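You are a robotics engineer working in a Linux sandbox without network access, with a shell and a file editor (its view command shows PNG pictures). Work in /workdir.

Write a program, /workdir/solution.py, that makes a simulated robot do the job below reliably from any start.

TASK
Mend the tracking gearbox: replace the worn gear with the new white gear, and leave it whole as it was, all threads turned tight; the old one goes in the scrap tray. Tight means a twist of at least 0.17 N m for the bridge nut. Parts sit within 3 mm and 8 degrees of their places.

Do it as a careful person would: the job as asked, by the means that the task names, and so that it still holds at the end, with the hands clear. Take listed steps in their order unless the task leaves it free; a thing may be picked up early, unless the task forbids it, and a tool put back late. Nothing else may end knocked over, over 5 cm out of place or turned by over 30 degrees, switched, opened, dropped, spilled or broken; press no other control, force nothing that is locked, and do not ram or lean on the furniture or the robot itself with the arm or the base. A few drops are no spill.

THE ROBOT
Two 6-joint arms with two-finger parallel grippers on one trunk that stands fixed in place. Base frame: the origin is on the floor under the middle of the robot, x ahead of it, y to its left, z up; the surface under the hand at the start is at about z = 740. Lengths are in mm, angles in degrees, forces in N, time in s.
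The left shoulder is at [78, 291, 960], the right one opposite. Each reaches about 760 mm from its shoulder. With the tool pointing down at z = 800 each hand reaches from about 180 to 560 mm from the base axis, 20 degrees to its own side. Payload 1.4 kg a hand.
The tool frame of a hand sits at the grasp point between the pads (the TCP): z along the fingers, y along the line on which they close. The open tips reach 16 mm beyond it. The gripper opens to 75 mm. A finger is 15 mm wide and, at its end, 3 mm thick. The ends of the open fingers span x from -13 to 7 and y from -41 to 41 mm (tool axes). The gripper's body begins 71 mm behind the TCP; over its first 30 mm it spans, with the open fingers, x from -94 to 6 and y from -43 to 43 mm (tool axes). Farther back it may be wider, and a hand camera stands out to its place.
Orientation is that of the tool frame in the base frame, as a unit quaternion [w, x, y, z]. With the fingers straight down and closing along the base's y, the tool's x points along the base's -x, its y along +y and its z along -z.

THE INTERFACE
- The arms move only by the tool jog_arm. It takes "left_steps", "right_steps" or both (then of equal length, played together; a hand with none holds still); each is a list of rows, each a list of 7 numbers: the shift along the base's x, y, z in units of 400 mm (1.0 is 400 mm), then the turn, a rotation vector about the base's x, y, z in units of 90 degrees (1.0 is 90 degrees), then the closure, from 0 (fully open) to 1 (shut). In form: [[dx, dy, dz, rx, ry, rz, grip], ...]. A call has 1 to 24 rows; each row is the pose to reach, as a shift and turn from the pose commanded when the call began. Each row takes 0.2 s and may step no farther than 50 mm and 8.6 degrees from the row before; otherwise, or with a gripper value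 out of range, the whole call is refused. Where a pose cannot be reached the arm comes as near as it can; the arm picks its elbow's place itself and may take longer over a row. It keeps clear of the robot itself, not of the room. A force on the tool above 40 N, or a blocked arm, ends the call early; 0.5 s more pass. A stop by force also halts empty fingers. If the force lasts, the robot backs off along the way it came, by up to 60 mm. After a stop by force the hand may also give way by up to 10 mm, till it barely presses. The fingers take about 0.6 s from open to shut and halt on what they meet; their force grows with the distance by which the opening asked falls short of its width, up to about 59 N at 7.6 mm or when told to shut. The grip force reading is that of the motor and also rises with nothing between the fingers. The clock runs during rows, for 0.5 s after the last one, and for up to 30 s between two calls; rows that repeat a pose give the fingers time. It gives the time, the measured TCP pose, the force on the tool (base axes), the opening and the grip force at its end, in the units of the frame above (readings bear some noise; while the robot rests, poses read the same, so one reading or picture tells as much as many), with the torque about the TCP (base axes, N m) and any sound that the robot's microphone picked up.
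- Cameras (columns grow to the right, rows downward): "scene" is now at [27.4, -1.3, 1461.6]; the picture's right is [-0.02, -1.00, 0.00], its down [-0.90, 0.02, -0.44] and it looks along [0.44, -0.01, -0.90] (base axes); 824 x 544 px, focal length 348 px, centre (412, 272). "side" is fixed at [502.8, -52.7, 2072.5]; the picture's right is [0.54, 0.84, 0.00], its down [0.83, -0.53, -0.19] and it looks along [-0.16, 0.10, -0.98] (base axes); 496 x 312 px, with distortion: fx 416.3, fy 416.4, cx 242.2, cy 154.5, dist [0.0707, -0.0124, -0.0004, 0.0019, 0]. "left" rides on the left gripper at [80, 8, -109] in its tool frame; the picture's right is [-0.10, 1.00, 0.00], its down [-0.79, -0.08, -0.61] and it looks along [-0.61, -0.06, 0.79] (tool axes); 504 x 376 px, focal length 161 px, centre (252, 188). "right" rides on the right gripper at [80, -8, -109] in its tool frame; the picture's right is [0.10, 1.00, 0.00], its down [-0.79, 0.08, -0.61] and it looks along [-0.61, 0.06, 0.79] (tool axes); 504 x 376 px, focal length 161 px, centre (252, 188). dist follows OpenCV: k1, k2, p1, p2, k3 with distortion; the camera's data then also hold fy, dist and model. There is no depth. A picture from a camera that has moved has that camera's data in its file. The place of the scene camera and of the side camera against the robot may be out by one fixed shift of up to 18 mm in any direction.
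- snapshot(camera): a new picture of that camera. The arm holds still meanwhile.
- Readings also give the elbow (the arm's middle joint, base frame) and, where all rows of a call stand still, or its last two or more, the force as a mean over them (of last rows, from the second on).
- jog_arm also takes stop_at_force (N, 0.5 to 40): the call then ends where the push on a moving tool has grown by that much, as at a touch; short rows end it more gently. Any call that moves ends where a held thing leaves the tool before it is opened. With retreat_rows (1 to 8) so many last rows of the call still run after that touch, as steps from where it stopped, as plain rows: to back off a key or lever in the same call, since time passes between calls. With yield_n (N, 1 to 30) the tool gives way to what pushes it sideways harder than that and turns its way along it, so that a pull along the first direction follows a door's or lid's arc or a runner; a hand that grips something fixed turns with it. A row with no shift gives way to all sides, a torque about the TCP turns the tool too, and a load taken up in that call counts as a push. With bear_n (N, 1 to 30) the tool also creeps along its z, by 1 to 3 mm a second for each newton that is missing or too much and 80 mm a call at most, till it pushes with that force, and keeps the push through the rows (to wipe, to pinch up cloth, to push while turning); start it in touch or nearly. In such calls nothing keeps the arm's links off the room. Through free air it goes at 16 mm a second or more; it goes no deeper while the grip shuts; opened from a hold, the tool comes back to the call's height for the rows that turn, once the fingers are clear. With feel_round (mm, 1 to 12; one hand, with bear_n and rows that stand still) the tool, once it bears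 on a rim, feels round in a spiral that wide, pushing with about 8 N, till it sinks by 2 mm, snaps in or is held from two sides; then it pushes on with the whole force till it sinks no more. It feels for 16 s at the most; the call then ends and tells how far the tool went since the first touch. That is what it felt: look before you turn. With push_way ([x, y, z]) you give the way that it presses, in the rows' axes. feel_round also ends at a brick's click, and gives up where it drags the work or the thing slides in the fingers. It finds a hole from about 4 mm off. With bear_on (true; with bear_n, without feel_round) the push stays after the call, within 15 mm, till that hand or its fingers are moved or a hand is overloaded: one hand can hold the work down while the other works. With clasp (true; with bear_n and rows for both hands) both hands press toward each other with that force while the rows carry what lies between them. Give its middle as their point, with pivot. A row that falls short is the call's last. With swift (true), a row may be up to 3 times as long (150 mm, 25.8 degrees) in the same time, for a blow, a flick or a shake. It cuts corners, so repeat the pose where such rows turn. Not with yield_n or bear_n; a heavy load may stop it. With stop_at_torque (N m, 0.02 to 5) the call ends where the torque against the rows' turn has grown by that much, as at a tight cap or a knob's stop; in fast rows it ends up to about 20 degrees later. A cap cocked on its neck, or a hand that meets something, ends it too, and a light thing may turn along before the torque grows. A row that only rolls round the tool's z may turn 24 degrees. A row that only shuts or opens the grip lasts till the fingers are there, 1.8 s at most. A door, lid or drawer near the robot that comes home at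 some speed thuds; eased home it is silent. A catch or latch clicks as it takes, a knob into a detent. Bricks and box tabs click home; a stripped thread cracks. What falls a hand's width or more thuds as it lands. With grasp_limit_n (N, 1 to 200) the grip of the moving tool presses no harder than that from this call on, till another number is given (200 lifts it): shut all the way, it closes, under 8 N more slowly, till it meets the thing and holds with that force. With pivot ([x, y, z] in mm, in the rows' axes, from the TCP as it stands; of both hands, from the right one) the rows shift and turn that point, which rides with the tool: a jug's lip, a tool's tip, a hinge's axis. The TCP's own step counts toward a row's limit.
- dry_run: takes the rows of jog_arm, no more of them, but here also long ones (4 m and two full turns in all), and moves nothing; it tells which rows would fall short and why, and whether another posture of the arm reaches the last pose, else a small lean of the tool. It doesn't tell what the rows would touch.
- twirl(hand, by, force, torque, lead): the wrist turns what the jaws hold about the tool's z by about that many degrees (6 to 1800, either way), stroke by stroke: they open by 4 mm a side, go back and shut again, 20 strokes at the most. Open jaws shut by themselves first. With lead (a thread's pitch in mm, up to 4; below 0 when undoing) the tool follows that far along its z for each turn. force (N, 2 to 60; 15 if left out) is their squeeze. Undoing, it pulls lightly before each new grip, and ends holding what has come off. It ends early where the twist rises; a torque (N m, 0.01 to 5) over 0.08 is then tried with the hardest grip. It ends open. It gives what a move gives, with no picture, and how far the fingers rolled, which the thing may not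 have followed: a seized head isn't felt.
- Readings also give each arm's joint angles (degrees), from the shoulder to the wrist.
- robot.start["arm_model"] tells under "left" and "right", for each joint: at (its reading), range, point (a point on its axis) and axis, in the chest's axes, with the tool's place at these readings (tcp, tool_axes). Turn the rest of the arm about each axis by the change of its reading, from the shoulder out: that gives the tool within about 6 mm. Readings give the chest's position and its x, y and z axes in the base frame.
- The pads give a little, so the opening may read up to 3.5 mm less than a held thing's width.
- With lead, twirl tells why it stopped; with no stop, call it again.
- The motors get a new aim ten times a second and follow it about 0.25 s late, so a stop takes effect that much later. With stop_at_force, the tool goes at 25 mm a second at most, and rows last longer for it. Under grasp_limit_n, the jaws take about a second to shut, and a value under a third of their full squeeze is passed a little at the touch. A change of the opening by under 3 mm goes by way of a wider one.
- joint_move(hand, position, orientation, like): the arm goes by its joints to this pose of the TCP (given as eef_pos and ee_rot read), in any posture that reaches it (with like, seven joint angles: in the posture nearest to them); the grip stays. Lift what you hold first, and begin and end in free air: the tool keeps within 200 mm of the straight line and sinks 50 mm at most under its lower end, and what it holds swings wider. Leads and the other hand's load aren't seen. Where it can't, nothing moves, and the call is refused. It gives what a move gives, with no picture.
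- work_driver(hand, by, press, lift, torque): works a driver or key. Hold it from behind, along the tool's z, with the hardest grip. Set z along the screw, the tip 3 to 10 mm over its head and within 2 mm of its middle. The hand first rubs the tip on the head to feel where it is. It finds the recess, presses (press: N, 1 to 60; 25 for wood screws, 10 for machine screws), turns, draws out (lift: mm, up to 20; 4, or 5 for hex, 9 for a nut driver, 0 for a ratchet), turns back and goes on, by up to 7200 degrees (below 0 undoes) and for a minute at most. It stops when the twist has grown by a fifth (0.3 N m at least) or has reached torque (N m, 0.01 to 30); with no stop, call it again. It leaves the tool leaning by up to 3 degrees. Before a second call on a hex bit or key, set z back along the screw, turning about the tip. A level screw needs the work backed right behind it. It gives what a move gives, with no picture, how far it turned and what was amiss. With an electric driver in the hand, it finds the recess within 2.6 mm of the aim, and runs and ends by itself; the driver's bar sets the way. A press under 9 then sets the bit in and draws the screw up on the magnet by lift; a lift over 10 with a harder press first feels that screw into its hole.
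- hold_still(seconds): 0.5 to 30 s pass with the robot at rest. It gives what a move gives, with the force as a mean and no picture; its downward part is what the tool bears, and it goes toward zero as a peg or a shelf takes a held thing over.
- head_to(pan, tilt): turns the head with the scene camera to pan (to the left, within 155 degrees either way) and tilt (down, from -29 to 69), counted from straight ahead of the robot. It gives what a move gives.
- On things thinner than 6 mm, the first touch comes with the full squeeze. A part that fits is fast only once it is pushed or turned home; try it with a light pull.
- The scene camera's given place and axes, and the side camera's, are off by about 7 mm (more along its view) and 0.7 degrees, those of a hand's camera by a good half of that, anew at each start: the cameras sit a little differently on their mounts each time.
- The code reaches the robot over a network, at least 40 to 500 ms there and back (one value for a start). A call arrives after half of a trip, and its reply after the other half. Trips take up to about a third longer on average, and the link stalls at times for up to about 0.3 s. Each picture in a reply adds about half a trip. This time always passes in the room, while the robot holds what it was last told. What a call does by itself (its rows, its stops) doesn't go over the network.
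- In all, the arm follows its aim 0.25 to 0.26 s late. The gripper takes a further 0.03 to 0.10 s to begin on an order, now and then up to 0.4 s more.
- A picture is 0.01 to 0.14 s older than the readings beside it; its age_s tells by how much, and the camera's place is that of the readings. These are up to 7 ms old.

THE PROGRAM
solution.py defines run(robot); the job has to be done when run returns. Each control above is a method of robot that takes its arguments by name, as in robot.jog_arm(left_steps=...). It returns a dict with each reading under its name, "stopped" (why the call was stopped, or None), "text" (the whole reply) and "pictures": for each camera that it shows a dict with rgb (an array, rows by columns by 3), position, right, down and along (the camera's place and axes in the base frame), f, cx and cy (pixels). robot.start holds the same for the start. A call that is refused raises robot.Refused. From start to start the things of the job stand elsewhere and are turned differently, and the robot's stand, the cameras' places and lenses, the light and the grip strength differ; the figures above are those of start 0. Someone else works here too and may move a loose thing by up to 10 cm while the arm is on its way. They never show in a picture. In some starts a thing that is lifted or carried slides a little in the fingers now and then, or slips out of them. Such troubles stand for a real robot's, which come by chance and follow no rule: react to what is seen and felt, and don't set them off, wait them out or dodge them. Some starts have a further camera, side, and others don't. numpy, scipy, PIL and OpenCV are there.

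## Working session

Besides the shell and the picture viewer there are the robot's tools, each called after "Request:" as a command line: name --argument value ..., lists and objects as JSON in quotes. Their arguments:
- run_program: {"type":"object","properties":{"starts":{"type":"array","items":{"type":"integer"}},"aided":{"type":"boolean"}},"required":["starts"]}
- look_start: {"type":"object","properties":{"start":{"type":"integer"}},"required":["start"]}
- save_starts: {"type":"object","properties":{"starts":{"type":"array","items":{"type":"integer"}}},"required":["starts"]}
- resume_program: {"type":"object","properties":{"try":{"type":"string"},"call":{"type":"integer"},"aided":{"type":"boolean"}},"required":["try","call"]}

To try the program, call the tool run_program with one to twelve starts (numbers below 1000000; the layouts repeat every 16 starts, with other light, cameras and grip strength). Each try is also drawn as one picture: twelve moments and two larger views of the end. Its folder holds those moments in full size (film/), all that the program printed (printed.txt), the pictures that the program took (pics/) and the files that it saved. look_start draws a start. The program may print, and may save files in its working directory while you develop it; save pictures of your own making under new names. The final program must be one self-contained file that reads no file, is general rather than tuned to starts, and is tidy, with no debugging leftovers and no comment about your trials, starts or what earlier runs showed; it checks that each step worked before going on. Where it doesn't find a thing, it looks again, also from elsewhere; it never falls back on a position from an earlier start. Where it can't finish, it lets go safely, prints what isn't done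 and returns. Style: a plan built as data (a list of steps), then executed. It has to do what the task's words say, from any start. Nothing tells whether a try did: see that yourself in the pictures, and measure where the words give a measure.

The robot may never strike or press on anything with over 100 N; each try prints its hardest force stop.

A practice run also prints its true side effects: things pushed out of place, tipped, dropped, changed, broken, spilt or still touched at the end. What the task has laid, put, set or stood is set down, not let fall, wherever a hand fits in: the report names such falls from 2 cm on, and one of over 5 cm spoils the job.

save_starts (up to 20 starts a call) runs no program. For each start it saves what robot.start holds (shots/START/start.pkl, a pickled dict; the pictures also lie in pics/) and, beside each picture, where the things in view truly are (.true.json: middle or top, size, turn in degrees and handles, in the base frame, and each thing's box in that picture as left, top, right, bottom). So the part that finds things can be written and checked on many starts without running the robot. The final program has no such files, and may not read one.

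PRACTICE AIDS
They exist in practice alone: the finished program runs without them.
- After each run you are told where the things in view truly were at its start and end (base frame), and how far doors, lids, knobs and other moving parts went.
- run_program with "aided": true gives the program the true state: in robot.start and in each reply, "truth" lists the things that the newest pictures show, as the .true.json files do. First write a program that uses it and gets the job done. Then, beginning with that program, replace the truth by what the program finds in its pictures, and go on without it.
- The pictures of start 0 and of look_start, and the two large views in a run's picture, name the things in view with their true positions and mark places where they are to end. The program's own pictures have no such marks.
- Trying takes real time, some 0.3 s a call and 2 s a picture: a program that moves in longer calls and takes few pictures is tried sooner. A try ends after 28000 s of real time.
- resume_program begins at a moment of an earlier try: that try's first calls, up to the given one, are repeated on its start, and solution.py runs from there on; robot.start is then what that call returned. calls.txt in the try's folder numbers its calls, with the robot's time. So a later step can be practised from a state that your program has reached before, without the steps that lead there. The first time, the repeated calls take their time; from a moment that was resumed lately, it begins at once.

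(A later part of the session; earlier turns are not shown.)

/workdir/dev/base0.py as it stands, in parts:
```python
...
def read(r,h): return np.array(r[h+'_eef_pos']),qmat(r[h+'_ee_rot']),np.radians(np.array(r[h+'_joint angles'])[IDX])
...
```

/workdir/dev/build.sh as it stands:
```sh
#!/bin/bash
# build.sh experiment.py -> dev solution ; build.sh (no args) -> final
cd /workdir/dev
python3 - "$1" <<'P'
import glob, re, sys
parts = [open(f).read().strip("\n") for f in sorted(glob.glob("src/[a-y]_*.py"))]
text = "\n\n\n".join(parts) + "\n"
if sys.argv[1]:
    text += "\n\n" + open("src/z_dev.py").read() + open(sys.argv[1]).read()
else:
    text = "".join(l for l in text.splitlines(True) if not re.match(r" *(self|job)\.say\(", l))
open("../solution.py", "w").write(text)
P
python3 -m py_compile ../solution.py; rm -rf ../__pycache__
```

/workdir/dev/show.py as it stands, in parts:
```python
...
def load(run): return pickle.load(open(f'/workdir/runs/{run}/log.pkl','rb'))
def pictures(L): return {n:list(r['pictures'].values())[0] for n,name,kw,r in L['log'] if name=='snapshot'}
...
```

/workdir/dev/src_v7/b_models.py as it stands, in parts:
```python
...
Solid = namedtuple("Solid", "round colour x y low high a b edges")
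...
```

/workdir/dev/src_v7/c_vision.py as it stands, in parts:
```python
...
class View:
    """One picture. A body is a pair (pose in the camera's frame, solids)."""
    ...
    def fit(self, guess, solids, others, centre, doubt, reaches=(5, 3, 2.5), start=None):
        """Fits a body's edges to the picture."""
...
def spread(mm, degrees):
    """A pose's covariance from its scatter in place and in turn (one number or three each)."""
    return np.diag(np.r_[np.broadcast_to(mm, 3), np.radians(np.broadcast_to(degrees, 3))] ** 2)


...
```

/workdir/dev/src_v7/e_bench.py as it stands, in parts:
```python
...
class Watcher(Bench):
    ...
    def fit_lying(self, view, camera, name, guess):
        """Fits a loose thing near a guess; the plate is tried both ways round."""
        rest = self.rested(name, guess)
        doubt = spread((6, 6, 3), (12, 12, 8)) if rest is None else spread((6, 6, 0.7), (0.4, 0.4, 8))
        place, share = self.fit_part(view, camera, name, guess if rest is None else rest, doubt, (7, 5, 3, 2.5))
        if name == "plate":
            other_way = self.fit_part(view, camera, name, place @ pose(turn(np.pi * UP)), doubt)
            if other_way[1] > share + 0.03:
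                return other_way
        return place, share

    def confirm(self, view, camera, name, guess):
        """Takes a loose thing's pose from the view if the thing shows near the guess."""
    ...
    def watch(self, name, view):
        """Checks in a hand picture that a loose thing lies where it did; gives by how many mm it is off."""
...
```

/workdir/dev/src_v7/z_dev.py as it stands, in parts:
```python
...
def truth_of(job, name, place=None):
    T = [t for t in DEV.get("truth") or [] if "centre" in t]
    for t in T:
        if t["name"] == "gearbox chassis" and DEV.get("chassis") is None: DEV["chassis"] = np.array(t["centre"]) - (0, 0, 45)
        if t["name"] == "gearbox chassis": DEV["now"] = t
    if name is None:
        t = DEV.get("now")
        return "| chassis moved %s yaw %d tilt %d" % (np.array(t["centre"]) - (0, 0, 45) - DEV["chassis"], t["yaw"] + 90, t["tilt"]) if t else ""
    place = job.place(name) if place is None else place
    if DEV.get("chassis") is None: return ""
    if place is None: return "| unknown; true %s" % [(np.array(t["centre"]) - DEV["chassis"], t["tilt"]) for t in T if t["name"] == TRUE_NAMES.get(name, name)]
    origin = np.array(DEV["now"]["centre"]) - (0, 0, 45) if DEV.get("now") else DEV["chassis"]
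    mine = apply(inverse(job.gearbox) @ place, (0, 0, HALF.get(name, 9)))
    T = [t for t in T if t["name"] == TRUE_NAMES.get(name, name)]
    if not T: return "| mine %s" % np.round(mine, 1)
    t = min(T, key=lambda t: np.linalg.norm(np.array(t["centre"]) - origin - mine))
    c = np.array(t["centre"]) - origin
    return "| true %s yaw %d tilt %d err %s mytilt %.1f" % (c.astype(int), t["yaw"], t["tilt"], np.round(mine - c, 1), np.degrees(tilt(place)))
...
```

```bash
cd /workdir/dev; awk '$1>=190 && $1<=300 || /TROUBLE/' ../runs/024_start219/trace.txt | grep -v "MARK" | cut -c1-200 | sed -e 's/chassis moved//' | head -75
```

```text
  190 swung left nut tips 9.26 [-0.4  1.5  0.   0.   0.1  0.1] L gap 37.4 Fz -1 Mz 0.00 | true [  0 105  90] yaw -113 tilt 0 err [-0.   0.   0.3] mytilt 0.0
  191 true  179 0.85  [ 0.4  0.3  0.2 -0.3 -0.1  0.2] L gap 37.4 Fz -1 Mz 0.00 |  [1. 0. 0.] yaw 0 tilt 0
  191 on pin left nut 1.0 [ 0.1 -0.1  5.9  0.   0.   0. ] L gap 37.4 Fz -1 Mz 0.00 | true [  0 105  90] yaw -113 tilt 0 err [-0.   0.   0.3] mytilt 0.0
  192 stroke left nut 6.22 True tips 10.51 L gap 23.8 Fz 0 Mz -0.07 | true [  1 105  91] yaw -14 tilt 1 err [-1.   0.  -0.6] mytilt 0.0
  193 pull left nut 10.12 L gap 23.8 Fz -2 Mz 0.02 | true [  3 105 101] yaw -14 tilt 2 err [-2.  -0.5 -0.5] mytilt 1.3
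  194 slide left nut 22.0 26.23 [ 2.1 -1.2  4.2  0.2 -0.2 -0.1] lead 0 L gap 23.8 Fz -1 Mz -0.05 | true [  5 105 111] yaw -14 tilt 2 err [-1.9 -1.6 -0.4] mytilt 1.5
  198 hold left nut 0.79 [-0.7 -0.  -0.   0.   0.  -0. ] 0.76 [-0.3 -0.  -0.4  0.   1.5  0. ] L gap 23.8 Fz 0 Mz -0.03 | true [  9 104 131] yaw -14 tilt 2 err [-3.9 -1.7 -1.1] mytilt 1.4
  198 true  451 0.91  [ 0.4  1.7  1.7  0.1 -0.5  0.7] L gap 23.8 Fz 0 Mz -0.03 |  [0. 0. 0.] yaw 0 tilt 0
TROUBLE 202 Trouble('the left nut is not between the fingers')
  208 review  390 0.96 [ 0.4  0.1  0.  -0.   0.1 -0.1] L gap 13.9 Fz 1 Mz 0.03 |  [0. 0. 0.] yaw 0 tilt 0
  212 true  336 0.91  [ 0.9  2.   1.8 -0.3 -0.2 -0.1] L gap 75.1 Fz -0 Mz -0.03 |  [0. 0. 0.] yaw 0 tilt 0
  212 hunt left nut span 400 score 1.78 rival 1.49 | true [-31 209   7] yaw -168 tilt 180 err [-1.7  0.3  0.4] mytilt 180.0
  216 true  205 0.83  [ 1.  -1.4  0.1 -0.1  0.  -0.1] L gap 75.1 Fz 2 Mz -0.01 |  [0. 0. 0.] yaw 0 tilt 0
  216 hunt left nut span 70 score 1.72 rival 1.23 | true [-31 209   7] yaw -168 tilt 180 err [-1.8  0.4  0.6] mytilt 180.0
  216 relay left nut left -130 179.96 90.0 L gap 75.1 Fz 2 Mz -0.01 | true [-31 209   7] yaw -168 tilt 180 err [-1.8  0.4  0.6] mytilt 180.0
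  221 true  149 0.38  [ 3.5 -1.1 -0.5  0.1  0.8 -0.6] L gap 38.0 Fz 2 Mz -0.07 |  [0. 0. 0.] yaw 0 tilt 0
  221 confirm left nut True 0.89 L gap 38.0 Fz 2 Mz -0.07 | true [-31 209   7] yaw -168 tilt 180 err [ 1.3 -0.1  0.9] mytilt 180.0
  221 reach left nut [  4.2  -0.7 -34.5   0.2  -0.3  -0.2] L gap 38.0 Fz 2 Mz -0.07 | true [-31 209   7] yaw -168 tilt 180 err [ 1.3 -0.1  0.9] mytilt 180.0
  225 home [-1.5  1.  -0.8  0.1  0.  -0. ]
  227 home [-0.6  0.  -0.4  0.1  0.1 -0. ]
  228 true  166 0.56  [ 3.2  2.9 -0.9 -0.1  0.2 -0.8] L gap 38.0 Fz 2 Mz -0.06 |  [0. 0. 0.] yaw 0 tilt 0
  228 confirm left nut True 1.0 L gap 38.0 Fz 2 Mz -0.06 | true [-31 209   7] yaw -168 tilt 180 err [-3.5  0.8  0.6] mytilt 179.9
  228 reach left nut [-4.2  0.9  0.  -0.1 -0.1  0. ] L gap 38.0 Fz 2 Mz -0.06 | true [-31 209   7] yaw -168 tilt 180 err [-3.5  0.8  0.6] mytilt 179.9
  230 home [-1.1 -0.7 -0.5  0.  -0.1  0.1]
  232 home [ 0.1 -0.7 -0.   0.1  0.2 -0. ]
  233 true  163 0.53  [ 2.9  3.7 -1.4 -0.1  0.2 -0.8] L gap 38.0 Fz 3 Mz -0.04 |  [0. 0. 0.] yaw 0 tilt 0
  233 confirm left nut True 0.91 L gap 38.0 Fz 3 Mz -0.04 | true [-31 209   7] yaw -168 tilt 180 err [-0.4  0.5  1.2] mytilt 179.9
  233 reach left nut [ 2.9  0.4  0.6 -0.1 -0.1  0. ] L gap 38.0 Fz 3 Mz -0.04 | true [-31 209   7] yaw -168 tilt 180 err [-0.4  0.5  1.2] mytilt 179.9
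  235 home [ 1.3  0.8  0.5 -0.1 -0.2 -0.1]
  237 home [ 0.4  0.4 -0.4 -0.1  0.   0.1]
  238 true  171 0.57  [ 3.7  3.1 -1.3 -0.2  0.2 -0.9] L gap 38.0 Fz 2 Mz -0.07 |  [0. 0. 0.] yaw 0 tilt 0
  238 confirm left nut True 0.93 L gap 38.0 Fz 2 Mz -0.07 | true [-31 209   7] yaw -168 tilt 180 err [-4.3  0.8  0.6] mytilt 179.9
  238 reach left nut [-4.3  0.  -0.3  0.1 -0.  -0.1] L gap 38.0 Fz 2 Mz -0.07 | true [-31 209   7] yaw -168 tilt 180 err [-4.3  0.8  0.6] mytilt 179.9
  240 home [-0.8 -0.4 -0.7 -0.2  0.3  0.1]
TROUBLE 240 Trouble('the fingers do not get round the left nut')
  247 review  388 0.95 [ 0.4  0.2  0.  -0.   0.1 -0.1] L gap 51.9 Fz -2 Mz 0.00 |  [0. 0. 0.] yaw 0 tilt 0
  247 relay left nut left -130 179.91 90.0 L gap 51.9 Fz -2 Mz 0.00 | true [-31 209   7] yaw -168 tilt 180 err [-4.3  0.8  0.6] mytilt 179.9
  250 true  156 0.4  [ 0.4 -2.1 -0.3  0.1  0.8 -0.1] L gap 38.0 Fz 2 Mz -0.01 |  [0. 0. 0.] yaw 0 tilt 0
  250 confirm left nut True 0.92 L gap 38.0 Fz 2 Mz -0.01 | true [-31 209   7] yaw -168 tilt 180 err [0.8 0.7 1.2] mytilt 179.9
  250 reach left nut [  7.3  -1.4 -35.8  -0.3  -0.5  -0.4] L gap 38.0 Fz 2 Mz -0.01 | true [-31 209   7] yaw -168 tilt 180 err [0.8 0.7 1.2] mytilt 179.9
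  253 true  165 0.56  [ 0.3  0.  -1.2 -0.1  0.2  0.1] L gap 38.0 Fz 2 Mz 0.02 |  [0. 0. 0.] yaw 0 tilt 0
  253 confirm left nut True 0.98 L gap 38.0 Fz 2 Mz 0.02 | true [-31 209   7] yaw -168 tilt 180 err [-2.7  0.   0.5] mytilt 179.9
  253 reach left nut [-4.1 -0.3 -0.9 -0.2  0.   0. ] L gap 38.0 Fz 2 Mz 0.02 | true [-31 209   7] yaw -168 tilt 180 err [-2.7  0.   0.5] mytilt 179.9
  255 home [-1.6 -0.4 -0.5  0.3  0.2 -0.1]
  257 home [-0.2  0.5 -0.7 -0.3 -0.2  0.1]
  258 true  170 0.56  [-0.5 -1.3 -1.2 -0.1  0.   0.1] L gap 38.0 Fz 2 Mz -0.07 |  [0. 0. 0.] yaw 0 tilt 0
  258 confirm left nut True 0.91 L gap 38.0 Fz 2 Mz -0.07 | true [-31 209   7] yaw -168 tilt 180 err [0.7 0.5 1. ] mytilt 179.9
  258 reach left nut [ 3.6 -0.1  1.1  0.3  0.2 -0.1] L gap 38.0 Fz 2 Mz -0.07 | true [-31 209   7] yaw -168 tilt 180 err [0.7 0.5 1. ] mytilt 179.9
  262 home [ 0.4  0.1 -0.5 -0.3  0.   0. ]
  263 true  168 0.56  [ 4.1  3.3 -1.1 -0.1  0.2 -1. ] L gap 38.0 Fz 2 Mz -0.02 |  [0. 0. 0.] yaw 0 tilt 0
  263 confirm left nut True 0.95 L gap 38.0 Fz 2 Mz -0.02 | true [-31 209   7] yaw -168 tilt 180 err [-3.8  0.7  0.6] mytilt 179.9
  263 reach left nut [-5.   0.2  0.1  0.3 -0.1 -0. ] L gap 38.0 Fz 2 Mz -0.02 | true [-31 209   7] yaw -168 tilt 180 err [-3.8  0.7  0.6] mytilt 179.9
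  265 home [-0.2 -0.9  0.5 -0.  -0.1 -0.2]
TROUBLE 265 Trouble('the fingers do not get round the left nut')
  271 review  390 0.96 [ 0.4  0.1  0.  -0.   0.1 -0.1] L gap 51.9 Fz -2 Mz 0.01 |  [0. 0. 0.] yaw 0 tilt 0
  271 relay left nut left -130 179.9 90.0 L gap 51.9 Fz -2 Mz 0.01 | true [-31 209   7] yaw -168 tilt 180 err [-3.8  0.7  0.6] mytilt 179.9
  274 true  166 0.4  [ 9.9 -0.6 -2.3 -0.2  0.3 -1.9] L gap 38.0 Fz 2 Mz 0.01 |  [0. 0. 0.] yaw 0 tilt 0
  274 confirm left nut True 0.91 L gap 38.0 Fz 2 Mz 0.01 | true [-31 209   7] yaw -168 tilt 180 err [0.6 0.6 1.1] mytilt 179.9
  274 reach left nut [  4.5  -2.2 -34.5   0.   -0.6  -0.4] L gap 38.0 Fz 2 Mz 0.01 | true [-31 209   7] yaw -168 tilt 180 err [0.6 0.6 1.1] mytilt 179.9
  277 true  168 0.57  [ 3.4  2.1 -1.5 -0.2  0.3 -0.7] L gap 38.0 Fz 2 Mz -0.02 |  [0. 0. 0.] yaw 0 tilt 0
  277 confirm left nut True 0.91 L gap 38.0 Fz 2 Mz -0.02 | true [-31 209   7] yaw -168 tilt 180 err [-4.1  0.7  0.7] mytilt 179.9
  277 reach left nut [-4.8  0.3 -0.1 -0.3 -0.4  0.1] L gap 38.0 Fz 2 Mz -0.02 | true [-31 209   7] yaw -168 tilt 180 err [-4.1  0.7  0.7] mytilt 179.9
  279 home [-0.8  0.1 -1.   0.2  0.1 -0.2]
  280 true  163 0.53  [ 2.   4.4 -0.7  0.1  0.2 -0.8] L gap 38.0 Fz 2 Mz -0.03 |  [0. 0. 0.] yaw 0 tilt 0
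  280 confirm left nut True 1.0 L gap 38.0 Fz 2 Mz -0.03 | true [-31 209   7] yaw -168 tilt 180 err [-1.1  0.6  1. ] mytilt 179.9
  280 reach left nut [ 3.8 -0.2  1.3 -0.2 -0.1  0.2] L gap 38.0 Fz 2 Mz -0.03 | true [-31 209   7] yaw -168 tilt 180 err [-1.1  0.6  1. ] mytilt 179.9
  282 home [-0.3  0.8 -0.9  0.1  0.1  0. ]
  283 true  167 0.56  [ 3.2  2.7 -1.3 -0.1  0.2 -0.7] L gap 38.0 Fz 2 Mz -0.03 |  [0. 0. 0.] yaw 0 tilt 0
  283 confirm left nut True 0.93 L gap 38.0 Fz 2 Mz -0.03 | true [-31 209   7] yaw -168 tilt 180 err [ 1.  -0.1  0.9] mytilt 179.9
  283 reach left nut [ 2.4 -1.4  0.9 -0.2 -0.1 -0. ] L gap 38.0 Fz 2 Mz -0.03 | true [-31 209   7] yaw -168 tilt 180 err [ 1.  -0.1  0.9] mytilt 179.9
  288 hold left nut 0.86 [-0.1  0.  -0.   0.  -0.  -0. ] 0.0 [-0.1  0.  -0.3  0.  -1.4 -0. ] L gap 23.2 Fz -3 Mz -0.04 | true [-30 210 131] yaw -168 tilt 180 err [0.3 0.1 0.7] mytilt 179.7
  288 true  250 0.62  [-0.8 -0.9 -1.2  0.1  0.5  0.1] L gap 23.2 Fz -3 Mz -0.04 |  [0. 0. 0.] yaw 0 tilt 0
  291 hold left nut 1.0 [ 0. -0. -0. -0. -0.  0.] 0.0 [ 0.  -0.  -0.4 -0.  -1.5  0. ] L gap 23.2 Fz 1 Mz 0.04 | true [-103  246   43] yaw -178 tilt 92 err [-3.5  0.9  1.2] mytilt 91.2
  291 true  0 0.0  [-0.  0.  0.  0.  0. -0.] L gap 23.2 Fz 1 Mz 0.04 |  [0. 0. 0.] yaw 0 tilt 0
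  292 down left nut 7.97 L gap 23.2 Fz 4 Mz -0.02 | true [-96 244  20] yaw -178 tilt 93 err [-3.8  1.1  0.1] mytilt 91.4
```

```bash
cd /workdir/dev; cat exp/drop.py; grep -n "watch(\|confirm(\|fit_lying(" src/*.py; for f in ../runs/0{16,18,19,20,22,23,24}_*/trace.txt; do n=$(grep -c "held thing left\|is not between the fingers" $f); if [ $n -gt 0 ]; then echo "$(echo $f | cut -d/ -f3) $(grep -m1 'TROUBLE' $f | cut -c9-80) => $(tail -1 $f | cut -c1-50)"; fi; done; ls -d ../runs/0{16,18,19,20,22,23,24}_* | wc -l
```

```text
import traceback
def drop_somewhere(job, name, rng, mode):
    """Own practice drop: carries the part somewhere and opens the fingers."""
    job.fetch(name, job.place(name)); hand = job.hand
    for _ in range(200):
        x, y = (rng.uniform(-25, 25), rng.uniform(-115, 115)) if mode == "box" else (rng.uniform(-95, 60), rng.uniform(-230, 230))
        if name == "plate": x, y = x, y * 0.5
        P = job.board @ shift(x, y, 0)
        if mode != "box" and clearance(P[None, :3, 3] + 20 * UP, job.obstacles()) < 25: continue
        lean = rng.uniform(-35, 45) if name != "plate" else job.grip.lean
        yaw = hand.bearing(P) + rng.uniform(-90, 90) if name != "plate" else np.degrees(heading(hand.tool)) + rng.uniform(-15, 15)
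        T = pose(pointing_down(yaw, lean), P[:3, 3] + UP * (145 if mode == "box" else rng.uniform(110, 145)))
        if hand.room_at(T) > 8 and apply(T, hand_points(40))[:, 0].min() > 180 and clearance(apply(T, hand_points(40)), job.obstacles()) > 30: break
    hand.travel(T, job.safe_height); hand.follow([70.0]); hand.follow([0.0]); job.robot.hold_still(seconds=1.0)
    print("DROPPED", DEV["calls"], name, mode, (x, y), "lean", lean)
def main(robot):
    job = Job(robot); n = start_number(); rng = np.random.default_rng(n)
    def do(*step):
        t = job.carry_out(*step); print("RESULT", step[0].__name__, step[1:], t, DEV["calls"], DEV.get("time")); return t
    do(Job.survey)
    name = ("right nut", "white gear", "right nut", "plate")[n % 4] if n % 12 != 7 else "white gear"
    for part in {"right nut": ["right nut"], "white gear": ["white gear"], "plate": ["right nut", "left nut", "plate"]}[name]:
        if do(Job.take_off, part): return
    for k in range(8):
        if DEV["time"] > 800: break
        try: drop_somewhere(job, name, rng, "box" if k % 3 == 2 else "board")
        except Trouble as e: print("could not drop", e)
        job.recover()
        if do(Job.take_off, name): return
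        print("NOW", truth_of(job, name))
def run(robot):
    out = sys.stdout; sys.stdout = open("trace.txt", "w", buffering=1)
    try: main(Spy(robot))
    except Exception: traceback.print_exc(file=sys.stdout)
    finally:
        dump(); sys.stdout = out
        T = open("trace.txt").read()
        print(T.count("DROPPED"), "drops", T.count("NOW"), "ok;", T.strip().split("\n")[-1][:150], [t[1][-30:] for t in DEV.get("troubles", [])])
src/e_bench.py:175:    def fit_lying(self, view, camera, name, guess):
src/e_bench.py:186:    def confirm(self, view, camera, name, guess):
src/e_bench.py:188:        place, share = self.fit_lying(view, camera, name, guess)
src/e_bench.py:195:    def watch(self, name, view):
src/e_bench.py:198:        if not self.confirm(view, self.hand.camera, name, before):
src/e_bench.py:245:            if not any(self.confirm(view, camera, name, guess) for guess in self.hints[name]):
src/e_bench.py:334:                        place, share = self.fit_lying(view, camera, name, near)
src/g_job.py:29:            if name in self.lying and self.watch(name, view) > 15:
src/g_job.py:131:        self.watch(name, self.look())
src/g_job.py:334:        self.watch("tray", self.look())
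src/g_job.py:343:        self.watch("tray", view)
src/g_job.py:344:        self.watch(name, view)
018_start19 128 Trouble('the right nut is not between the fingers') => The gearbox is mended.
018_start27 114 Trouble('the right nut is not between the fingers') => Not done: undo the right nut and lay it aside; und
018_start36 99 Trouble('the right nut is not between the fingers') => The gearbox is mended.
022_start107 107 Trouble('the right nut is not between the fingers') => The gearbox is mended.
024_start132 455 Trouble('the plate is not between the fingers') => The gearbox is mended.
024_start148 205 Trouble('the left hand did not get there (stopped in row 9 (left han => The gearbox is mended.
024_start219 202 Trouble('the left nut is not between the fingers') => The gearbox is mended.
64
```

```bash
cd /workdir/dev; python3 - <<'E'
p='src/e_bench.py'; s=open(p).read()
def rep(a,b):
    global s
    assert s.count(a)==1,(a,s.count(a)); s=s.replace(a,b)
rep('''    def fit_lying(self, view, camera, name, guess):
        """Fits a loose thing near a guess; the plate is tried both ways round."""''','''    def fit_lying(self, view, camera, name, guess, mm=6):
        """Fits a loose thing near a guess that is good to about so many mm; the plate is tried both ways round."""''')
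rep("doubt = spread((6, 6, 3), (12, 12, 8)) if rest is None else spread((6, 6, 0.7), (0.4, 0.4, 8))","doubt = spread((mm, mm, 3), (12, 12, 8)) if rest is None else spread((mm, mm, 0.7), (0.4, 0.4, 8))")
rep("def confirm(self, view, camera, name, guess):","def confirm(self, view, camera, name, guess, mm=6):")
rep("place, share = self.fit_lying(view, camera, name, guess)\n","place, share = self.fit_lying(view, camera, name, guess, mm)\n")
rep("def watch(self, name, view):","def watch(self, name, view, mm=6):")
rep("self.confirm(view, self.hand.camera, name, before):","self.confirm(view, self.hand.camera, name, before, mm):")
open(p,'w').write(s)
p='src/g_job.py'; s=open(p).read()
rep("self.watch(name, view) > 15:","self.watch(name, view, 1.2 if stage else 6) > 15:")
open(p,'w').write(s)
E
cat > t50.py <<'E'
from show import *
import glob
# one-step refit of close looks at lying parts with a narrower prior
def refit(L,P,pic,mms):
    out=[]
    for f in L['fits']:
        if f['pic']==pic and f['solids'][0][1]!='dark':
            v=View(P[pic]); v.free=np.unpackbits(f['free'])[:v.free.size].reshape(v.free.shape).astype(np.float32)
            S=[Solid(*x) for x in f['solids']]; O=[(T,[Solid(*x) for x in SS]) for T,SS in f['others']]
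            for mm in mms:
                d=f['doubt'].copy(); w,U=np.linalg.eigh(d[:3,:3]); w=np.where(w>30,mm**2,w); d[:3,:3]=U@np.diag(w)@U.T
                g=v.fit(f['guess'],S,O,f['centre'],d,(7,5,3,2.5))
                out.append('%.1f: moved %.1f share %.2f'%(mm,np.linalg.norm((g.frame-f['guess'])[:3,3]),g.share))
            break
    print(pic,out)
for run,pics in (('024_start219',(228,233,238,253,258,263)),('023_start163',(667,670,673))):
    L=load(run); P=pictures(L)
    for p in pics: refit(L,P,p,(6,2,1.2,0.8))
E
./build.sh exp/drop.py; timeout 300 python3 -u t50.py
```

```text
228 ['6.0: moved 4.9 share 1.00', '2.0: moved 0.9 share 0.91', '1.2: moved 0.5 share 0.86', '0.8: moved 0.4 share 0.88']
233 ['6.0: moved 3.2 share 0.91', '2.0: moved 1.4 share 0.88', '1.2: moved 1.0 share 0.88', '0.8: moved 1.0 share 0.88']
238 ['6.0: moved 3.9 share 0.93', '2.0: moved 0.7 share 1.00', '1.2: moved 0.3 share 1.00', '0.8: moved 0.2 share 1.00']
253 ['6.0: moved 3.5 share 0.98', '2.0: moved 1.7 share 1.00', '1.2: moved 1.2 share 1.00', '0.8: moved 0.9 share 1.00']
258 ['6.0: moved 3.5 share 0.91', '2.0: moved 1.5 share 0.93', '1.2: moved 1.1 share 0.95', '0.8: moved 1.0 share 0.95']
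263 ['6.0: moved 4.6 share 0.95', '2.0: moved 0.8 share 0.91', '1.2: moved 0.5 share 0.86', '0.8: moved 0.4 share 0.86']
667 ['6.0: moved 2.0 share 0.69', '2.0: moved 0.6 share 0.56', '1.2: moved 0.4 share 0.51', '0.8: moved 0.4 share 0.51']
670 ['6.0: moved 2.5 share 0.62', '2.0: moved 1.5 share 0.61', '1.2: moved 1.3 share 0.64', '0.8: moved 1.1 share 0.66']
673 ['6.0: moved 1.1 share 0.75', '2.0: moved 0.8 share 0.75', '1.2: moved 0.7 share 0.73', '0.8: moved 0.7 share 0.70']
```

```bash
cd /workdir/dev; sed -i 's/self.watch(name, view, 1.2 if stage else 6)/self.watch(name, view, 2 if stage else 6)/' src/g_job.py; ./build.sh exp/drop.py
```

```text
(no output)
```

Request:
run_program --starts '[0,1,2,3,4,5,6,7,8,9,10,11]' --aided true

```text
start 0: the program ran to its end; ended at 815 s after 507 calls; force stops 0; side effects: none; picture: runs/025_start0/film.png
truly, at the start (base frame, mm): white gear middle [291.0, -122.0, 758.0], turned 78.0 degrees; blue gear middle [375.0, 96.0, 800.0], turned -86.0 degrees; orange gear middle [375.0, 59.0, 809.0], turned -86.0 degrees; bridge plate middle [375.0, 110.0, 823.0], turned -90.0 degrees; bridge nut middle [375.0, 215.0, 833.0], turned -90.0 degrees; bridge nut middle [375.0, 5.0, 833.0], turned -90.0 degrees; worn gear middle [375.0, 134.0, 791.0], turned -86.0 degrees; scrap tray top [430.0, -120.0, 753.0], turned -90.0 degrees; gearbox chassis middle [375.0, 110.0, 794.0], turned -90.0 degrees; gearbox board middle [405.0, 110.0, 749.0], turned -90.0 degrees; scrap tray middle [430.0, -120.0, 761.0], turned -90.0 degrees; gearbox leaflet middle [685.0, 117.0, 873.0], turned -89.0 degrees
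truly, at the end (base frame, mm): white gear middle [291.0, -122.0, 758.0], turned 78.0 degrees; blue gear middle [376.0, 96.0, 800.0], turned -86.0 degrees; orange gear middle [376.0, 59.0, 809.0], turned -86.0 degrees; bridge plate middle [376.0, 110.0, 823.0], turned -90.0 degrees; bridge nut middle [375.0, 215.0, 833.0], turned -90.0 degrees; bridge nut middle [354.0, 389.0, 756.0], turned -7.0 degrees; worn gear middle [376.0, 134.0, 791.0], turned -86.0 degrees; scrap tray top [430.0, -120.0, 753.0], turned -90.0 degrees; gearbox chassis middle [376.0, 110.0, 794.0], turned -90.0 degrees; gearbox board middle [405.0, 110.0, 749.0], turned -90.0 degrees; scrap tray middle [430.0, -120.0, 761.0], turned -90.0 degrees; yellow lead middle [563.0, -348.0, 743.0]; gearbox leaflet middle [685.0, 117.0, 873.0], turned -89.0 degrees; red lead middle [563.0, -473.0, 743.0]
5 drops 5 ok; NOW | true [-22 279   7] yaw -7 tilt 0 err [2.3 0.4 0.3] mytilt 0.0 [' right nut is not where it was']

start 1: the program ran to its end; ended at 3464 s after 1642 calls; force stops 0; side effects: gear board is still touched; picture: runs/025_start1/film.png
truly, at the start (base frame, mm): white gear middle [324.0, -226.0, 758.0], turned 58.0 degrees; blue gear middle [425.0, -54.0, 800.0], turned -86.0 degrees; orange gear middle [425.0, -91.0, 809.0], turned -86.0 degrees; bridge plate middle [425.0, -40.0, 823.0], turned -90.0 degrees; bridge nut middle [425.0, 65.0, 833.0], turned -90.0 degrees; bridge nut middle [425.0, -145.0, 833.0], turned -90.0 degrees; worn gear middle [425.0, -16.0, 791.0], turned -86.0 degrees; scrap tray top [480.0, -270.0, 753.0], turned -90.0 degrees; scrap tray middle [480.0, -270.0, 761.0], turned -90.0 degrees; gearbox chassis middle [425.0,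 -40.0, 794.0], turned -90.0 degrees; gearbox board middle [455.0, -40.0, 749.0], turned -90.0 degrees; yellow lead middle [613.0, -498.0, 743.0]
truly, at the end (base frame, mm): white gear middle [634.0, 87.0, 766.0], turned 101.0 degrees; blue gear middle [425.0, -54.0, 800.0], turned -86.0 degrees; orange gear middle [425.0, -91.0, 809.0], turned -86.0 degrees; bridge plate middle [425.0, -40.0, 823.0], turned -90.0 degrees; bridge nut middle [425.0, 65.0, 833.0], turned -90.0 degrees; bridge nut middle [425.0, -145.0, 833.0], turned -90.0 degrees; worn gear middle [425.0, -16.0, 791.0], turned -86.0 degrees; scrap tray top [480.0, -270.0, 753.0], turned -90.0 degrees; gearbox board middle [455.0, -40.0, 749.0], turned -90.0 degrees; gearbox chassis middle [425.0, -40.0, 794.0], turned -90.0 degrees; gearbox leaflet middle [738.0, -19.0, 873.0], turned -88.0 degrees; scrap tray middle [480.0, -270.0, 761.0], turned -90.0 degrees
solution.py:696: RuntimeWarning: invalid value encountered in divide
  near = ayes * np.exp(-4.5 * np.sum(((self.pixels - target) / np.ptp(self.pixels, axis=0)) ** 2, 1))
3 drops 2 ok; RESULT take_off ('white gear',) the white gear was not found 1642 3463.4 ['the white gear was not found', 'cannot be moved to a free spot', 'the white gear was not found', 'the white gear was not found', 'cannot be moved to a free spot', 'cannot be moved to a free spot', 'the white gear was not found', 'the white gear was not found']

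start 2: the program ran to its end; ended at 1314 s after 681 calls; force stops 0; side effects: none; picture: runs/025_start2/film.png
truly, at the start (base frame, mm): white gear middle [425.0, -208.0, 758.0], turned -56.0 degrees; blue gear middle [475.0, -3.0, 800.0], turned -86.0 degrees; orange gear middle [475.0, -41.0, 809.0], turned -86.0 degrees; bridge plate middle [475.0, 10.0, 823.0], turned -90.0 degrees; bridge nut middle [475.0, 115.0, 833.0], turned -90.0 degrees; bridge nut middle [475.0, -95.0, 833.0], turned -90.0 degrees; worn gear middle [475.0, 34.0, 791.0], turned -86.0 degrees; scrap tray top [530.0, -220.0, 753.0], turned -90.0 degrees; gearbox chassis middle [475.0, 10.0, 794.0], turned -90.0 degrees; scrap tray middle [530.0, -220.0, 761.0], turned -90.0 degrees; gearbox board middle [505.0, 10.0, 749.0], turned -90.0 degrees
truly, at the end (base frame, mm): white gear middle [402.0, -272.0, 758.0], turned -61.0 degrees; blue gear middle [477.0, -4.0, 800.0], turned -85.0 degrees; orange gear middle [477.0, -41.0, 809.0], turned -86.0 degrees; bridge plate middle [476.0, 10.0, 823.0], turned -89.0 degrees; bridge nut middle [475.0, 115.0, 833.0], turned -89.0 degrees; bridge nut middle [678.0, 70.0, 752.0], turned -4.0 degrees; worn gear middle [477.0, 34.0, 791.0], turned -85.0 degrees; scrap tray top [531.0, -220.0, 753.0], turned -90.0 degrees; gearbox board middle [505.0, 10.0, 749.0], turned -90.0 degrees; gearbox chassis middle [476.0, 10.0, 794.0], turned -89.0 degrees; gearbox leaflet middle [792.0, -39.0, 873.0], turned -88.0 degrees; scrap tray middle [531.0, -220.0, 761.0], turned -90.0 degrees
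2 drops 2 ok; RESULT take_off ('right nut',) the right nut cannot be moved to a free spot 681 1313.8 ['cannot be moved to a free spot', 'cannot be moved to a free spot', 'cannot be moved to a free spot', 'cannot be moved to a free spot', 'cannot be moved to a free spot', 'cannot be moved to a free spot', 'cannot be moved to a free spot', 'cannot be moved to a free spot']

start 3: the program ran to its end; ended at 3022 s after 1438 calls; force stops 0; side effects: none; picture: runs/025_start3/film.png
truly, at the start (base frame, mm): white gear middle [390.0, 133.0, 757.0], turned 74.0 degrees; blue gear middle [525.0, 97.0, 800.0], turned -86.0 degrees; orange gear middle [525.0, 59.0, 809.0], turned -86.0 degrees; bridge plate middle [525.0, 110.0, 823.0], turned -90.0 degrees; bridge nut middle [525.0, 215.0, 833.0], turned -90.0 degrees; bridge nut middle [525.0, 5.0, 833.0], turned -90.0 degrees; worn gear middle [525.0, 134.0, 791.0], turned -86.0 degrees; scrap tray top [478.0, -175.0, 753.0], turned -97.0 degrees; gearbox chassis middle [525.0, 110.0, 794.0], turned -90.0 degrees; scrap tray middle [478.0, -175.0, 761.0], turned -97.0 degrees; gearbox board middle [555.0, 110.0, 749.0], turned -90.0 degrees
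truly, at the end (base frame, mm): white gear middle [390.0, 133.0, 757.0], turned 74.0 degrees; blue gear middle [523.0, 97.0, 800.0], turned -87.0 degrees; orange gear middle [522.0, 60.0, 809.0], turned -87.0 degrees; bridge plate middle [178.0, 111.0, 49.0], turned 155.0 degrees; bridge nut middle [429.0, 231.0, 756.0], turned -12.0 degrees; bridge nut middle [427.0, 0.0, 756.0], turned -51.0 degrees; worn gear middle [524.0, 134.0, 791.0], turned -87.0 degrees; scrap tray top [478.0, -175.0, 753.0], turned -97.0 degrees; gearbox board middle [555.0, 110.0, 749.0], turned -90.0 degrees; gearbox chassis middle [523.0, 110.0, 794.0], turned -91.0 degrees; gearbox leaflet middle [844.0, 126.0, 873.0], turned -86.0 degrees; scrap tray middle [478.0, -175.0, 761.0], turned -97.0 degrees
1 drops 0 ok; RESULT take_off ('plate',) the plate was not found 1438 3022.0 ['the plate was not found', 'the plate was not found', 'the plate was not found', 'the plate was not found', 'the plate was not found', 'the plate was not found', 'the plate was not found', 'the plate was not found']

start 4: the program ran to its end; ended at 668 s after 342 calls; force stops 0; side effects: none; picture: runs/025_start4/film.png
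truly, at the start (base frame, mm): white gear middle [354.0, 167.0, 758.0], turned 148.0 degrees; blue gear middle [475.0, 97.0, 800.0], turned -86.0 degrees; orange gear middle [475.0, 59.0, 809.0], turned -86.0 degrees; bridge plate middle [475.0, 110.0, 823.0], turned -90.0 degrees; bridge nut middle [475.0, 215.0, 833.0], turned -90.0 degrees; bridge nut middle [475.0, 5.0, 833.0], turned -90.0 degrees; worn gear middle [475.0, 134.0, 791.0], turned -86.0 degrees; scrap tray top [530.0, -120.0, 753.0], turned -90.0 degrees; gearbox chassis middle [475.0, 110.0, 794.0], turned -90.0 degrees; gearbox board middle [505.0, 110.0, 749.0], turned -90.0 degrees; scrap tray middle [530.0, -120.0, 761.0], turned -90.0 degrees
truly, at the end (base frame, mm): white gear middle [354.0, 167.0, 758.0], turned 148.0 degrees; blue gear middle [475.0, 97.0, 800.0], turned -86.0 degrees; orange gear middle [475.0, 59.0, 809.0], turned -86.0 degrees; bridge plate middle [475.0, 110.0, 823.0], turned -90.0 degrees; bridge nut middle [475.0, 215.0, 833.0], turned -90.0 degrees; bridge nut middle [546.0, -7.0, 756.0], turned -75.0 degrees; worn gear middle [475.0, 134.0, 791.0], turned -86.0 degrees; scrap tray top [530.0, -120.0, 753.0], turned -90.0 degrees; scrap tray middle [530.0, -120.0, 761.0], turned -90.0 degrees; gearbox board middle [505.0, 110.0, 749.0], turned -90.0 degrees; gearbox chassis middle [475.0, 110.0, 794.0], turned -90.0 degrees; gearbox leaflet middle [794.0, 99.0, 873.0], turned -86.0 degrees; yellow lead middle [663.0, -348.0, 743.0]; yellow plug middle [778.0, -316.0, 747.0], turned -90.0 degrees; yellow plug middle [778.0, -380.0, 747.0], turned -90.0 degrees
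1 drops 0 ok; RESULT take_off ('right nut',) the right nut is not where it was 342 668.3 [' right nut is not where it was', ' right nut is not where it was', ' right nut is not where it was', ' right nut is not where it was', ' right nut is not where it was', ' right nut is not where it was', ' right nut is not where it was', ' right nut is not where it was']

start 5: the program ran to its end; ended at 814 s after 779 calls; force stops 0; side effects: none; picture: runs/025_start5/film.png
truly, at the start (base frame, mm): white gear middle [470.0, -38.0, 758.0], turned -60.0 degrees; blue gear middle [375.0, -53.0, 800.0], turned -86.0 degrees; orange gear middle [375.0, -91.0, 809.0], turned -86.0 degrees; bridge plate middle [375.0, -40.0, 823.0], turned -90.0 degrees; bridge nut middle [375.0, 65.0, 833.0], turned -90.0 degrees; bridge nut middle [375.0, -145.0, 833.0], turned -90.0 degrees; worn gear middle [375.0, -16.0, 791.0], turned -86.0 degrees; scrap tray top [308.0, -295.0, 753.0], turned 87.0 degrees; gearbox chassis middle [375.0, -40.0, 794.0], turned -90.0 degrees; scrap tray middle [308.0, -295.0, 761.0], turned 87.0 degrees; gearbox board middle [405.0, -40.0, 749.0], turned -90.0 degrees; gearbox leaflet middle [695.0, -46.0, 873.0], turned -93.0 degrees
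truly, at the end (base frame, mm): white gear middle [368.0, 249.0, 758.0], turned 133.0 degrees; blue gear middle [375.0, -53.0, 800.0], turned -86.0 degrees; orange gear middle [375.0, -91.0, 809.0], turned -86.0 degrees; bridge plate middle [375.0, -40.0, 823.0], turned -90.0 degrees; bridge nut middle [375.0, 65.0, 833.0], turned -90.0 degrees; bridge nut middle [375.0, -145.0, 833.0], turned -90.0 degrees; worn gear middle [375.0, -16.0, 791.0], turned -86.0 degrees; scrap tray top [308.0, -295.0, 753.0], turned 87.0 degrees; scrap tray middle [308.0, -295.0, 761.0], turned 87.0 degrees; gearbox chassis middle [375.0, -40.0, 794.0], turned -90.0 degrees; gearbox board middle [405.0, -40.0, 749.0], turned -90.0 degrees; yellow lead middle [563.0, -498.0, 743.0]; gearbox leaflet middle [695.0, -46.0, 873.0], turned -93.0 degrees
solution.py:696: RuntimeWarning: invalid value encountered in divide
  near = ayes * np.exp(-4.5 * np.sum(((self.pixels - target) / np.ptp(self.pixels, axis=0)) ** 2, 1))
3 drops 3 ok; NOW | true [ -7 289   9] yaw 133 tilt 0 err [-0.1 -0.9  0.1] mytilt 0.2 [' pose is now the measured one)', 'd not get there (out of reach)', 'white gear is not where it was', 'white gear is not where it was']

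start 6: the program ran to its end; ended at 3137 s after 1678 calls; force stops 0; side effects: none; picture: runs/025_start6/film.png
truly, at the start (base frame, mm): white gear middle [346.0, -140.0, 758.0], turned -106.0 degrees; blue gear middle [425.0, 96.0, 800.0], turned -86.0 degrees; orange gear middle [425.0, 59.0, 809.0], turned -86.0 degrees; bridge plate middle [425.0, 110.0, 823.0], turned -90.0 degrees; bridge nut middle [425.0, 215.0, 833.0], turned -90.0 degrees; bridge nut middle [425.0, 5.0, 833.0], turned -90.0 degrees; worn gear middle [425.0, 134.0, 791.0], turned -86.0 degrees; scrap tray top [461.0, -84.0, 753.0], turned 176.0 degrees; gearbox chassis middle [425.0, 110.0, 794.0], turned -90.0 degrees; gearbox board middle [455.0, 110.0, 749.0], turned -90.0 degrees; scrap tray middle [461.0, -84.0, 761.0], turned 176.0 degrees
truly, at the end (base frame, mm): white gear middle [346.0, -140.0, 758.0], turned -106.0 degrees; blue gear middle [425.0, 96.0, 800.0], turned -86.0 degrees; orange gear middle [425.0, 58.0, 809.0], turned -86.0 degrees; bridge plate middle [425.0, 109.0, 823.0], turned -90.0 degrees; bridge nut middle [425.0, 214.0, 833.0], turned -90.0 degrees; bridge nut middle [418.0, -127.0, 765.0], turned 176.0 degrees; worn gear middle [425.0, 133.0, 791.0], turned -86.0 degrees; scrap tray top [460.0, -85.0, 753.0], turned 176.0 degrees; gearbox board middle [455.0, 110.0, 749.0], turned -90.0 degrees; gearbox chassis middle [425.0, 109.0, 794.0], turned -90.0 degrees; gearbox leaflet middle [742.0, 116.0, 873.0], turned -88.0 degrees; scrap tray middle [460.0, -85.0, 761.0], turned 176.0 degrees; yellow lead middle [613.0, -348.0, 743.0]
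6 drops 5 ok; RESULT take_off ('right nut',) the right nut was not found 1678 3136.8 ['the right nut was not found', 'cannot be moved to a free spot', 'the right nut was not found', 'cannot be moved to a free spot', 'the right nut was not found', 'the right nut was not found', 'the right nut was not found', 'the right nut was not found']

start 7: the program ran to its end; ended at 820 s after 485 calls; force stops 0; side effects: none; picture: runs/025_start7/film.png
truly, at the start (base frame, mm): white gear middle [300.0, -59.0, 758.0], turned 24.0 degrees; blue gear middle [425.0, 146.0, 800.0], turned -86.0 degrees; orange gear middle [425.0, 109.0, 809.0], turned -86.0 degrees; bridge plate middle [425.0, 160.0, 823.0], turned -90.0 degrees; bridge nut middle [425.0, 265.0, 833.0], turned -90.0 degrees; bridge nut middle [425.0, 55.0, 833.0], turned -90.0 degrees; worn gear middle [425.0, 184.0, 791.0], turned -86.0 degrees; scrap tray top [480.0, -70.0, 753.0], turned -90.0 degrees; gearbox chassis middle [425.0, 160.0, 794.0], turned -90.0 degrees; gearbox board middle [455.0, 160.0, 749.0], turned -90.0 degrees; scrap tray middle [480.0, -70.0, 761.0], turned -90.0 degrees
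truly, at the end (base frame, mm): white gear middle [353.0, 35.0, 758.0], turned -103.0 degrees; blue gear middle [426.0, 146.0, 800.0], turned -86.0 degrees; orange gear middle [426.0, 109.0, 809.0], turned -87.0 degrees; bridge plate middle [426.0, 160.0, 823.0], turned -90.0 degrees; bridge nut middle [426.0, 265.0, 833.0], turned -90.0 degrees; bridge nut middle [426.0, 55.0, 833.0], turned -90.0 degrees; worn gear middle [426.0, 184.0, 791.0], turned -86.0 degrees; scrap tray top [480.0, -70.0, 753.0], turned -90.0 degrees; gearbox chassis middle [426.0, 160.0, 794.0], turned -90.0 degrees; gearbox board middle [455.0, 160.0, 749.0], turned -90.0 degrees; scrap tray middle [480.0, -70.0, 761.0], turned -90.0 degrees; gearbox leaflet middle [738.0, 163.0, 873.0], turned -93.0 degrees; yellow lead middle [613.0, -298.0, 743.0]
8 drops 8 ok; NOW | true [ -73 -125    9] yaw -103 tilt 0 err [ 1.9 -0.5 -0.1] mytilt 0.1 ['white gear is not where it was', 'white gear is not where it was', 'the white gear has been moved']

start 8: the program ran to its end; ended at 826 s after 634 calls; force stops 0; side effects: none; picture: runs/025_start8/film.png
truly, at the start (base frame, mm): white gear middle [247.0, 8.0, 758.0], turned 121.0 degrees; blue gear middle [375.0, 146.0, 800.0], turned -86.0 degrees; orange gear middle [375.0, 109.0, 809.0], turned -86.0 degrees; bridge plate middle [375.0, 160.0, 823.0], turned -90.0 degrees; bridge nut middle [375.0, 265.0, 833.0], turned -90.0 degrees; bridge nut middle [375.0, 55.0, 833.0], turned -90.0 degrees; worn gear middle [375.0, 184.0, 791.0], turned -86.0 degrees; scrap tray top [430.0, -70.0, 753.0], turned -90.0 degrees; gearbox chassis middle [375.0, 160.0, 794.0], turned -90.0 degrees; gearbox board middle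 [405.0, 160.0, 749.0], turned -90.0 degrees; scrap tray middle [430.0, -70.0, 761.0], turned -90.0 degrees; gearbox leaflet middle [695.0, 101.0, 873.0], turned -91.0 degrees
truly, at the end (base frame, mm): white gear middle [247.0, 8.0, 758.0], turned 121.0 degrees; blue gear middle [376.0, 146.0, 800.0], turned -86.0 degrees; orange gear middle [376.0, 109.0, 809.0], turned -86.0 degrees; bridge plate middle [375.0, 160.0, 823.0], turned -90.0 degrees; bridge nut middle [375.0, 265.0, 833.0], turned -90.0 degrees; bridge nut middle [293.0, 140.0, 756.0], turned 171.0 degrees; worn gear middle [375.0, 184.0, 791.0], turned -86.0 degrees; scrap tray top [430.0, -70.0, 753.0], turned -90.0 degrees; gearbox chassis middle [375.0, 160.0, 794.0], turned -90.0 degrees; gearbox board middle [405.0, 160.0, 749.0], turned -90.0 degrees; scrap tray middle [430.0, -70.0, 761.0], turned -90.0 degrees; yellow lead middle [563.0, -298.0, 743.0]; gearbox leaflet middle [695.0, 101.0, 873.0], turned -91.0 degrees; red lead middle [563.0, -423.0, 743.0]
3 drops 3 ok; NOW | true [-82 -20   7] yaw 171 tilt 0 err [0.1 0.7 0.4] mytilt 0.0 ['d not get there (out of reach)', 'is in the way of the right nut', 'is in the way of the right nut', ' right nut is not where it was', 'do not get round the right nut', ' right nut is not where it was', 'd not get there (out of reach)']

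start 9: the program ran to its end; ended at 432 s after 274 calls; force stops 0; side effects: none; picture: runs/025_start9/film.png
truly, at the start (base frame, mm): white gear middle [306.0, -43.0, 758.0], turned 109.0 degrees; blue gear middle [425.0, 47.0, 800.0], turned -86.0 degrees; orange gear middle [425.0, 9.0, 809.0], turned -86.0 degrees; bridge plate middle [425.0, 60.0, 823.0], turned -90.0 degrees; bridge nut middle [425.0, 165.0, 833.0], turned -90.0 degrees; bridge nut middle [425.0, -45.0, 833.0], turned -90.0 degrees; worn gear middle [425.0, 84.0, 791.0], turned -86.0 degrees; scrap tray top [480.0, -170.0, 753.0], turned -90.0 degrees; gearbox chassis middle [425.0, 60.0, 794.0], turned -90.0 degrees; gearbox board middle [455.0, 60.0, 749.0], turned -90.0 degrees; scrap tray middle [480.0, -170.0, 761.0], turned -90.0 degrees
truly, at the end (base frame, mm): white gear middle [367.0, 29.0, 776.0], turned -82.0 degrees; blue gear middle [426.0, 47.0, 800.0], turned -86.0 degrees; orange gear middle [426.0, 9.0, 809.0], turned -86.0 degrees; bridge plate middle [425.0, 60.0, 823.0], turned -90.0 degrees; bridge nut middle [425.0, 165.0, 833.0], turned -90.0 degrees; bridge nut middle [425.0, -45.0, 833.0], turned -90.0 degrees; worn gear middle [425.0, 84.0, 791.0], turned -86.0 degrees; scrap tray top [480.0, -170.0, 753.0], turned -90.0 degrees; gearbox chassis middle [425.0, 60.0, 794.0], turned -90.0 degrees; gearbox board middle [455.0, 60.0, 749.0], turned -90.0 degrees; scrap tray middle [480.0, -170.0, 761.0], turned -90.0 degrees; gearbox leaflet middle [744.0, -47.0, 873.0], turned -87.0 degrees; yellow lead middle [613.0, -398.0, 743.0]
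3 drops 2 ok; RESULT take_off ('white gear',) the white gear cannot be moved to a free spot 274 432.3 ['cannot be moved to a free spot', 'cannot be moved to a free spot', 'the white gear has been moved', 'white gear is not where it was', 'is in the way of the left hand', 'o not get round the white gear', 'cannot be moved to a free spot', 'cannot be moved to a free spot']

start 10: the program ran to its end; ended at 624 s after 434 calls; force stops 0; side effects: gear nut1 is still touched; picture: runs/025_start10/film.png
truly, at the start (base frame, mm): white gear middle [369.0, 103.0, 758.0], turned 28.0 degrees; blue gear middle [475.0, -4.0, 800.0], turned -86.0 degrees; orange gear middle [475.0, -41.0, 809.0], turned -86.0 degrees; bridge plate middle [475.0, 10.0, 823.0], turned -90.0 degrees; bridge nut middle [475.0, 115.0, 833.0], turned -90.0 degrees; bridge nut middle [475.0, -95.0, 833.0], turned -90.0 degrees; worn gear middle [475.0, 34.0, 791.0], turned -86.0 degrees; scrap tray top [530.0, -220.0, 753.0], turned -90.0 degrees; gearbox chassis middle [475.0, 10.0, 794.0], turned -90.0 degrees; gearbox board middle [505.0, 10.0, 749.0], turned -90.0 degrees; scrap tray middle [530.0, -220.0, 761.0], turned -90.0 degrees
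truly, at the end (base frame, mm): white gear middle [377.0, 102.0, 758.0], turned 29.0 degrees; blue gear middle [487.0, -2.0, 800.0], turned -84.0 degrees; orange gear middle [488.0, -40.0, 809.0], turned -84.0 degrees; bridge plate middle [487.0, 11.0, 823.0], turned -88.0 degrees; bridge nut middle [483.0, 116.0, 833.0], turned -88.0 degrees; bridge nut middle [321.0, -225.0, 747.0], turned -114.0 degrees; worn gear middle [486.0, 35.0, 791.0], turned -84.0 degrees; scrap tray top [546.0, -217.0, 753.0], turned -88.0 degrees; scrap tray middle [546.0, -217.0, 761.0], turned -88.0 degrees; gearbox chassis middle [487.0, 11.0, 794.0], turned -88.0 degrees; gearbox board middle [516.0, 13.0, 749.0], turned -88.0 degrees; yellow lead middle [663.0, -448.0, 743.0]
1 drops 0 ok; RESULT take_off ('right nut',) something is in the way of the right hand 434 623.9 ['s in the way of the right hand', 's in the way of the right hand', 's in the way of the right hand', 's in the way of the right hand', 's in the way of the right hand', 's in the way of the right hand', 'do not get round the right nut', 's in the way of the right hand']

start 11: the program ran to its end; ended at 2726 s after 1245 calls; force stops 0; side effects: gear bridge on the floor; picture: runs/025_start11/film.png
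truly, at the start (base frame, mm): white gear middle [392.0, -71.0, 757.0], turned -90.0 degrees; blue gear middle [525.0, 47.0, 800.0], turned -86.0 degrees; orange gear middle [525.0, 9.0, 809.0], turned -86.0 degrees; bridge plate middle [525.0, 60.0, 823.0], turned -90.0 degrees; bridge nut middle [525.0, 165.0, 833.0], turned -90.0 degrees; bridge nut middle [525.0, -45.0, 833.0], turned -90.0 degrees; worn gear middle [525.0, 84.0, 791.0], turned -86.0 degrees; scrap tray top [545.0, -153.0, 753.0], turned 148.0 degrees; scrap tray middle [545.0, -153.0, 761.0], turned 148.0 degrees; gearbox chassis middle [525.0, 60.0, 794.0], turned -90.0 degrees; gearbox board middle [555.0, 60.0, 749.0], turned -90.0 degrees
truly, at the end (base frame, mm): white gear middle [392.0, -71.0, 757.0], turned -90.0 degrees; blue gear middle [525.0, 46.0, 800.0], turned -84.0 degrees; orange gear middle [525.0, 9.0, 809.0], turned -86.0 degrees; bridge plate middle [261.0, 47.0, 40.0], turned -135.0 degrees; bridge nut middle [429.0, 201.0, 756.0], turned -10.0 degrees; bridge nut middle [429.0, -120.0, 756.0], turned -46.0 degrees; worn gear middle [525.0, 84.0, 791.0], turned -86.0 degrees; scrap tray top [545.0, -153.0, 753.0], turned 148.0 degrees; gearbox chassis middle [525.0, 60.0, 794.0], turned -90.0 degrees; gearbox board middle [555.0, 60.0, 749.0], turned -90.0 degrees; gearbox leaflet middle [846.0, -2.0, 873.0], turned -94.0 degrees; scrap tray middle [545.0, -153.0, 761.0], turned 148.0 degrees
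1 drops 0 ok; RESULT take_off ('plate',) the plate was not found 1245 2725.6 ['the plate was not found', 'the plate was not found', 'the plate was not found', 'the plate was not found', 'the plate was not found', 'the plate was not found', 'the plate was not found', 'the plate was not found']
```

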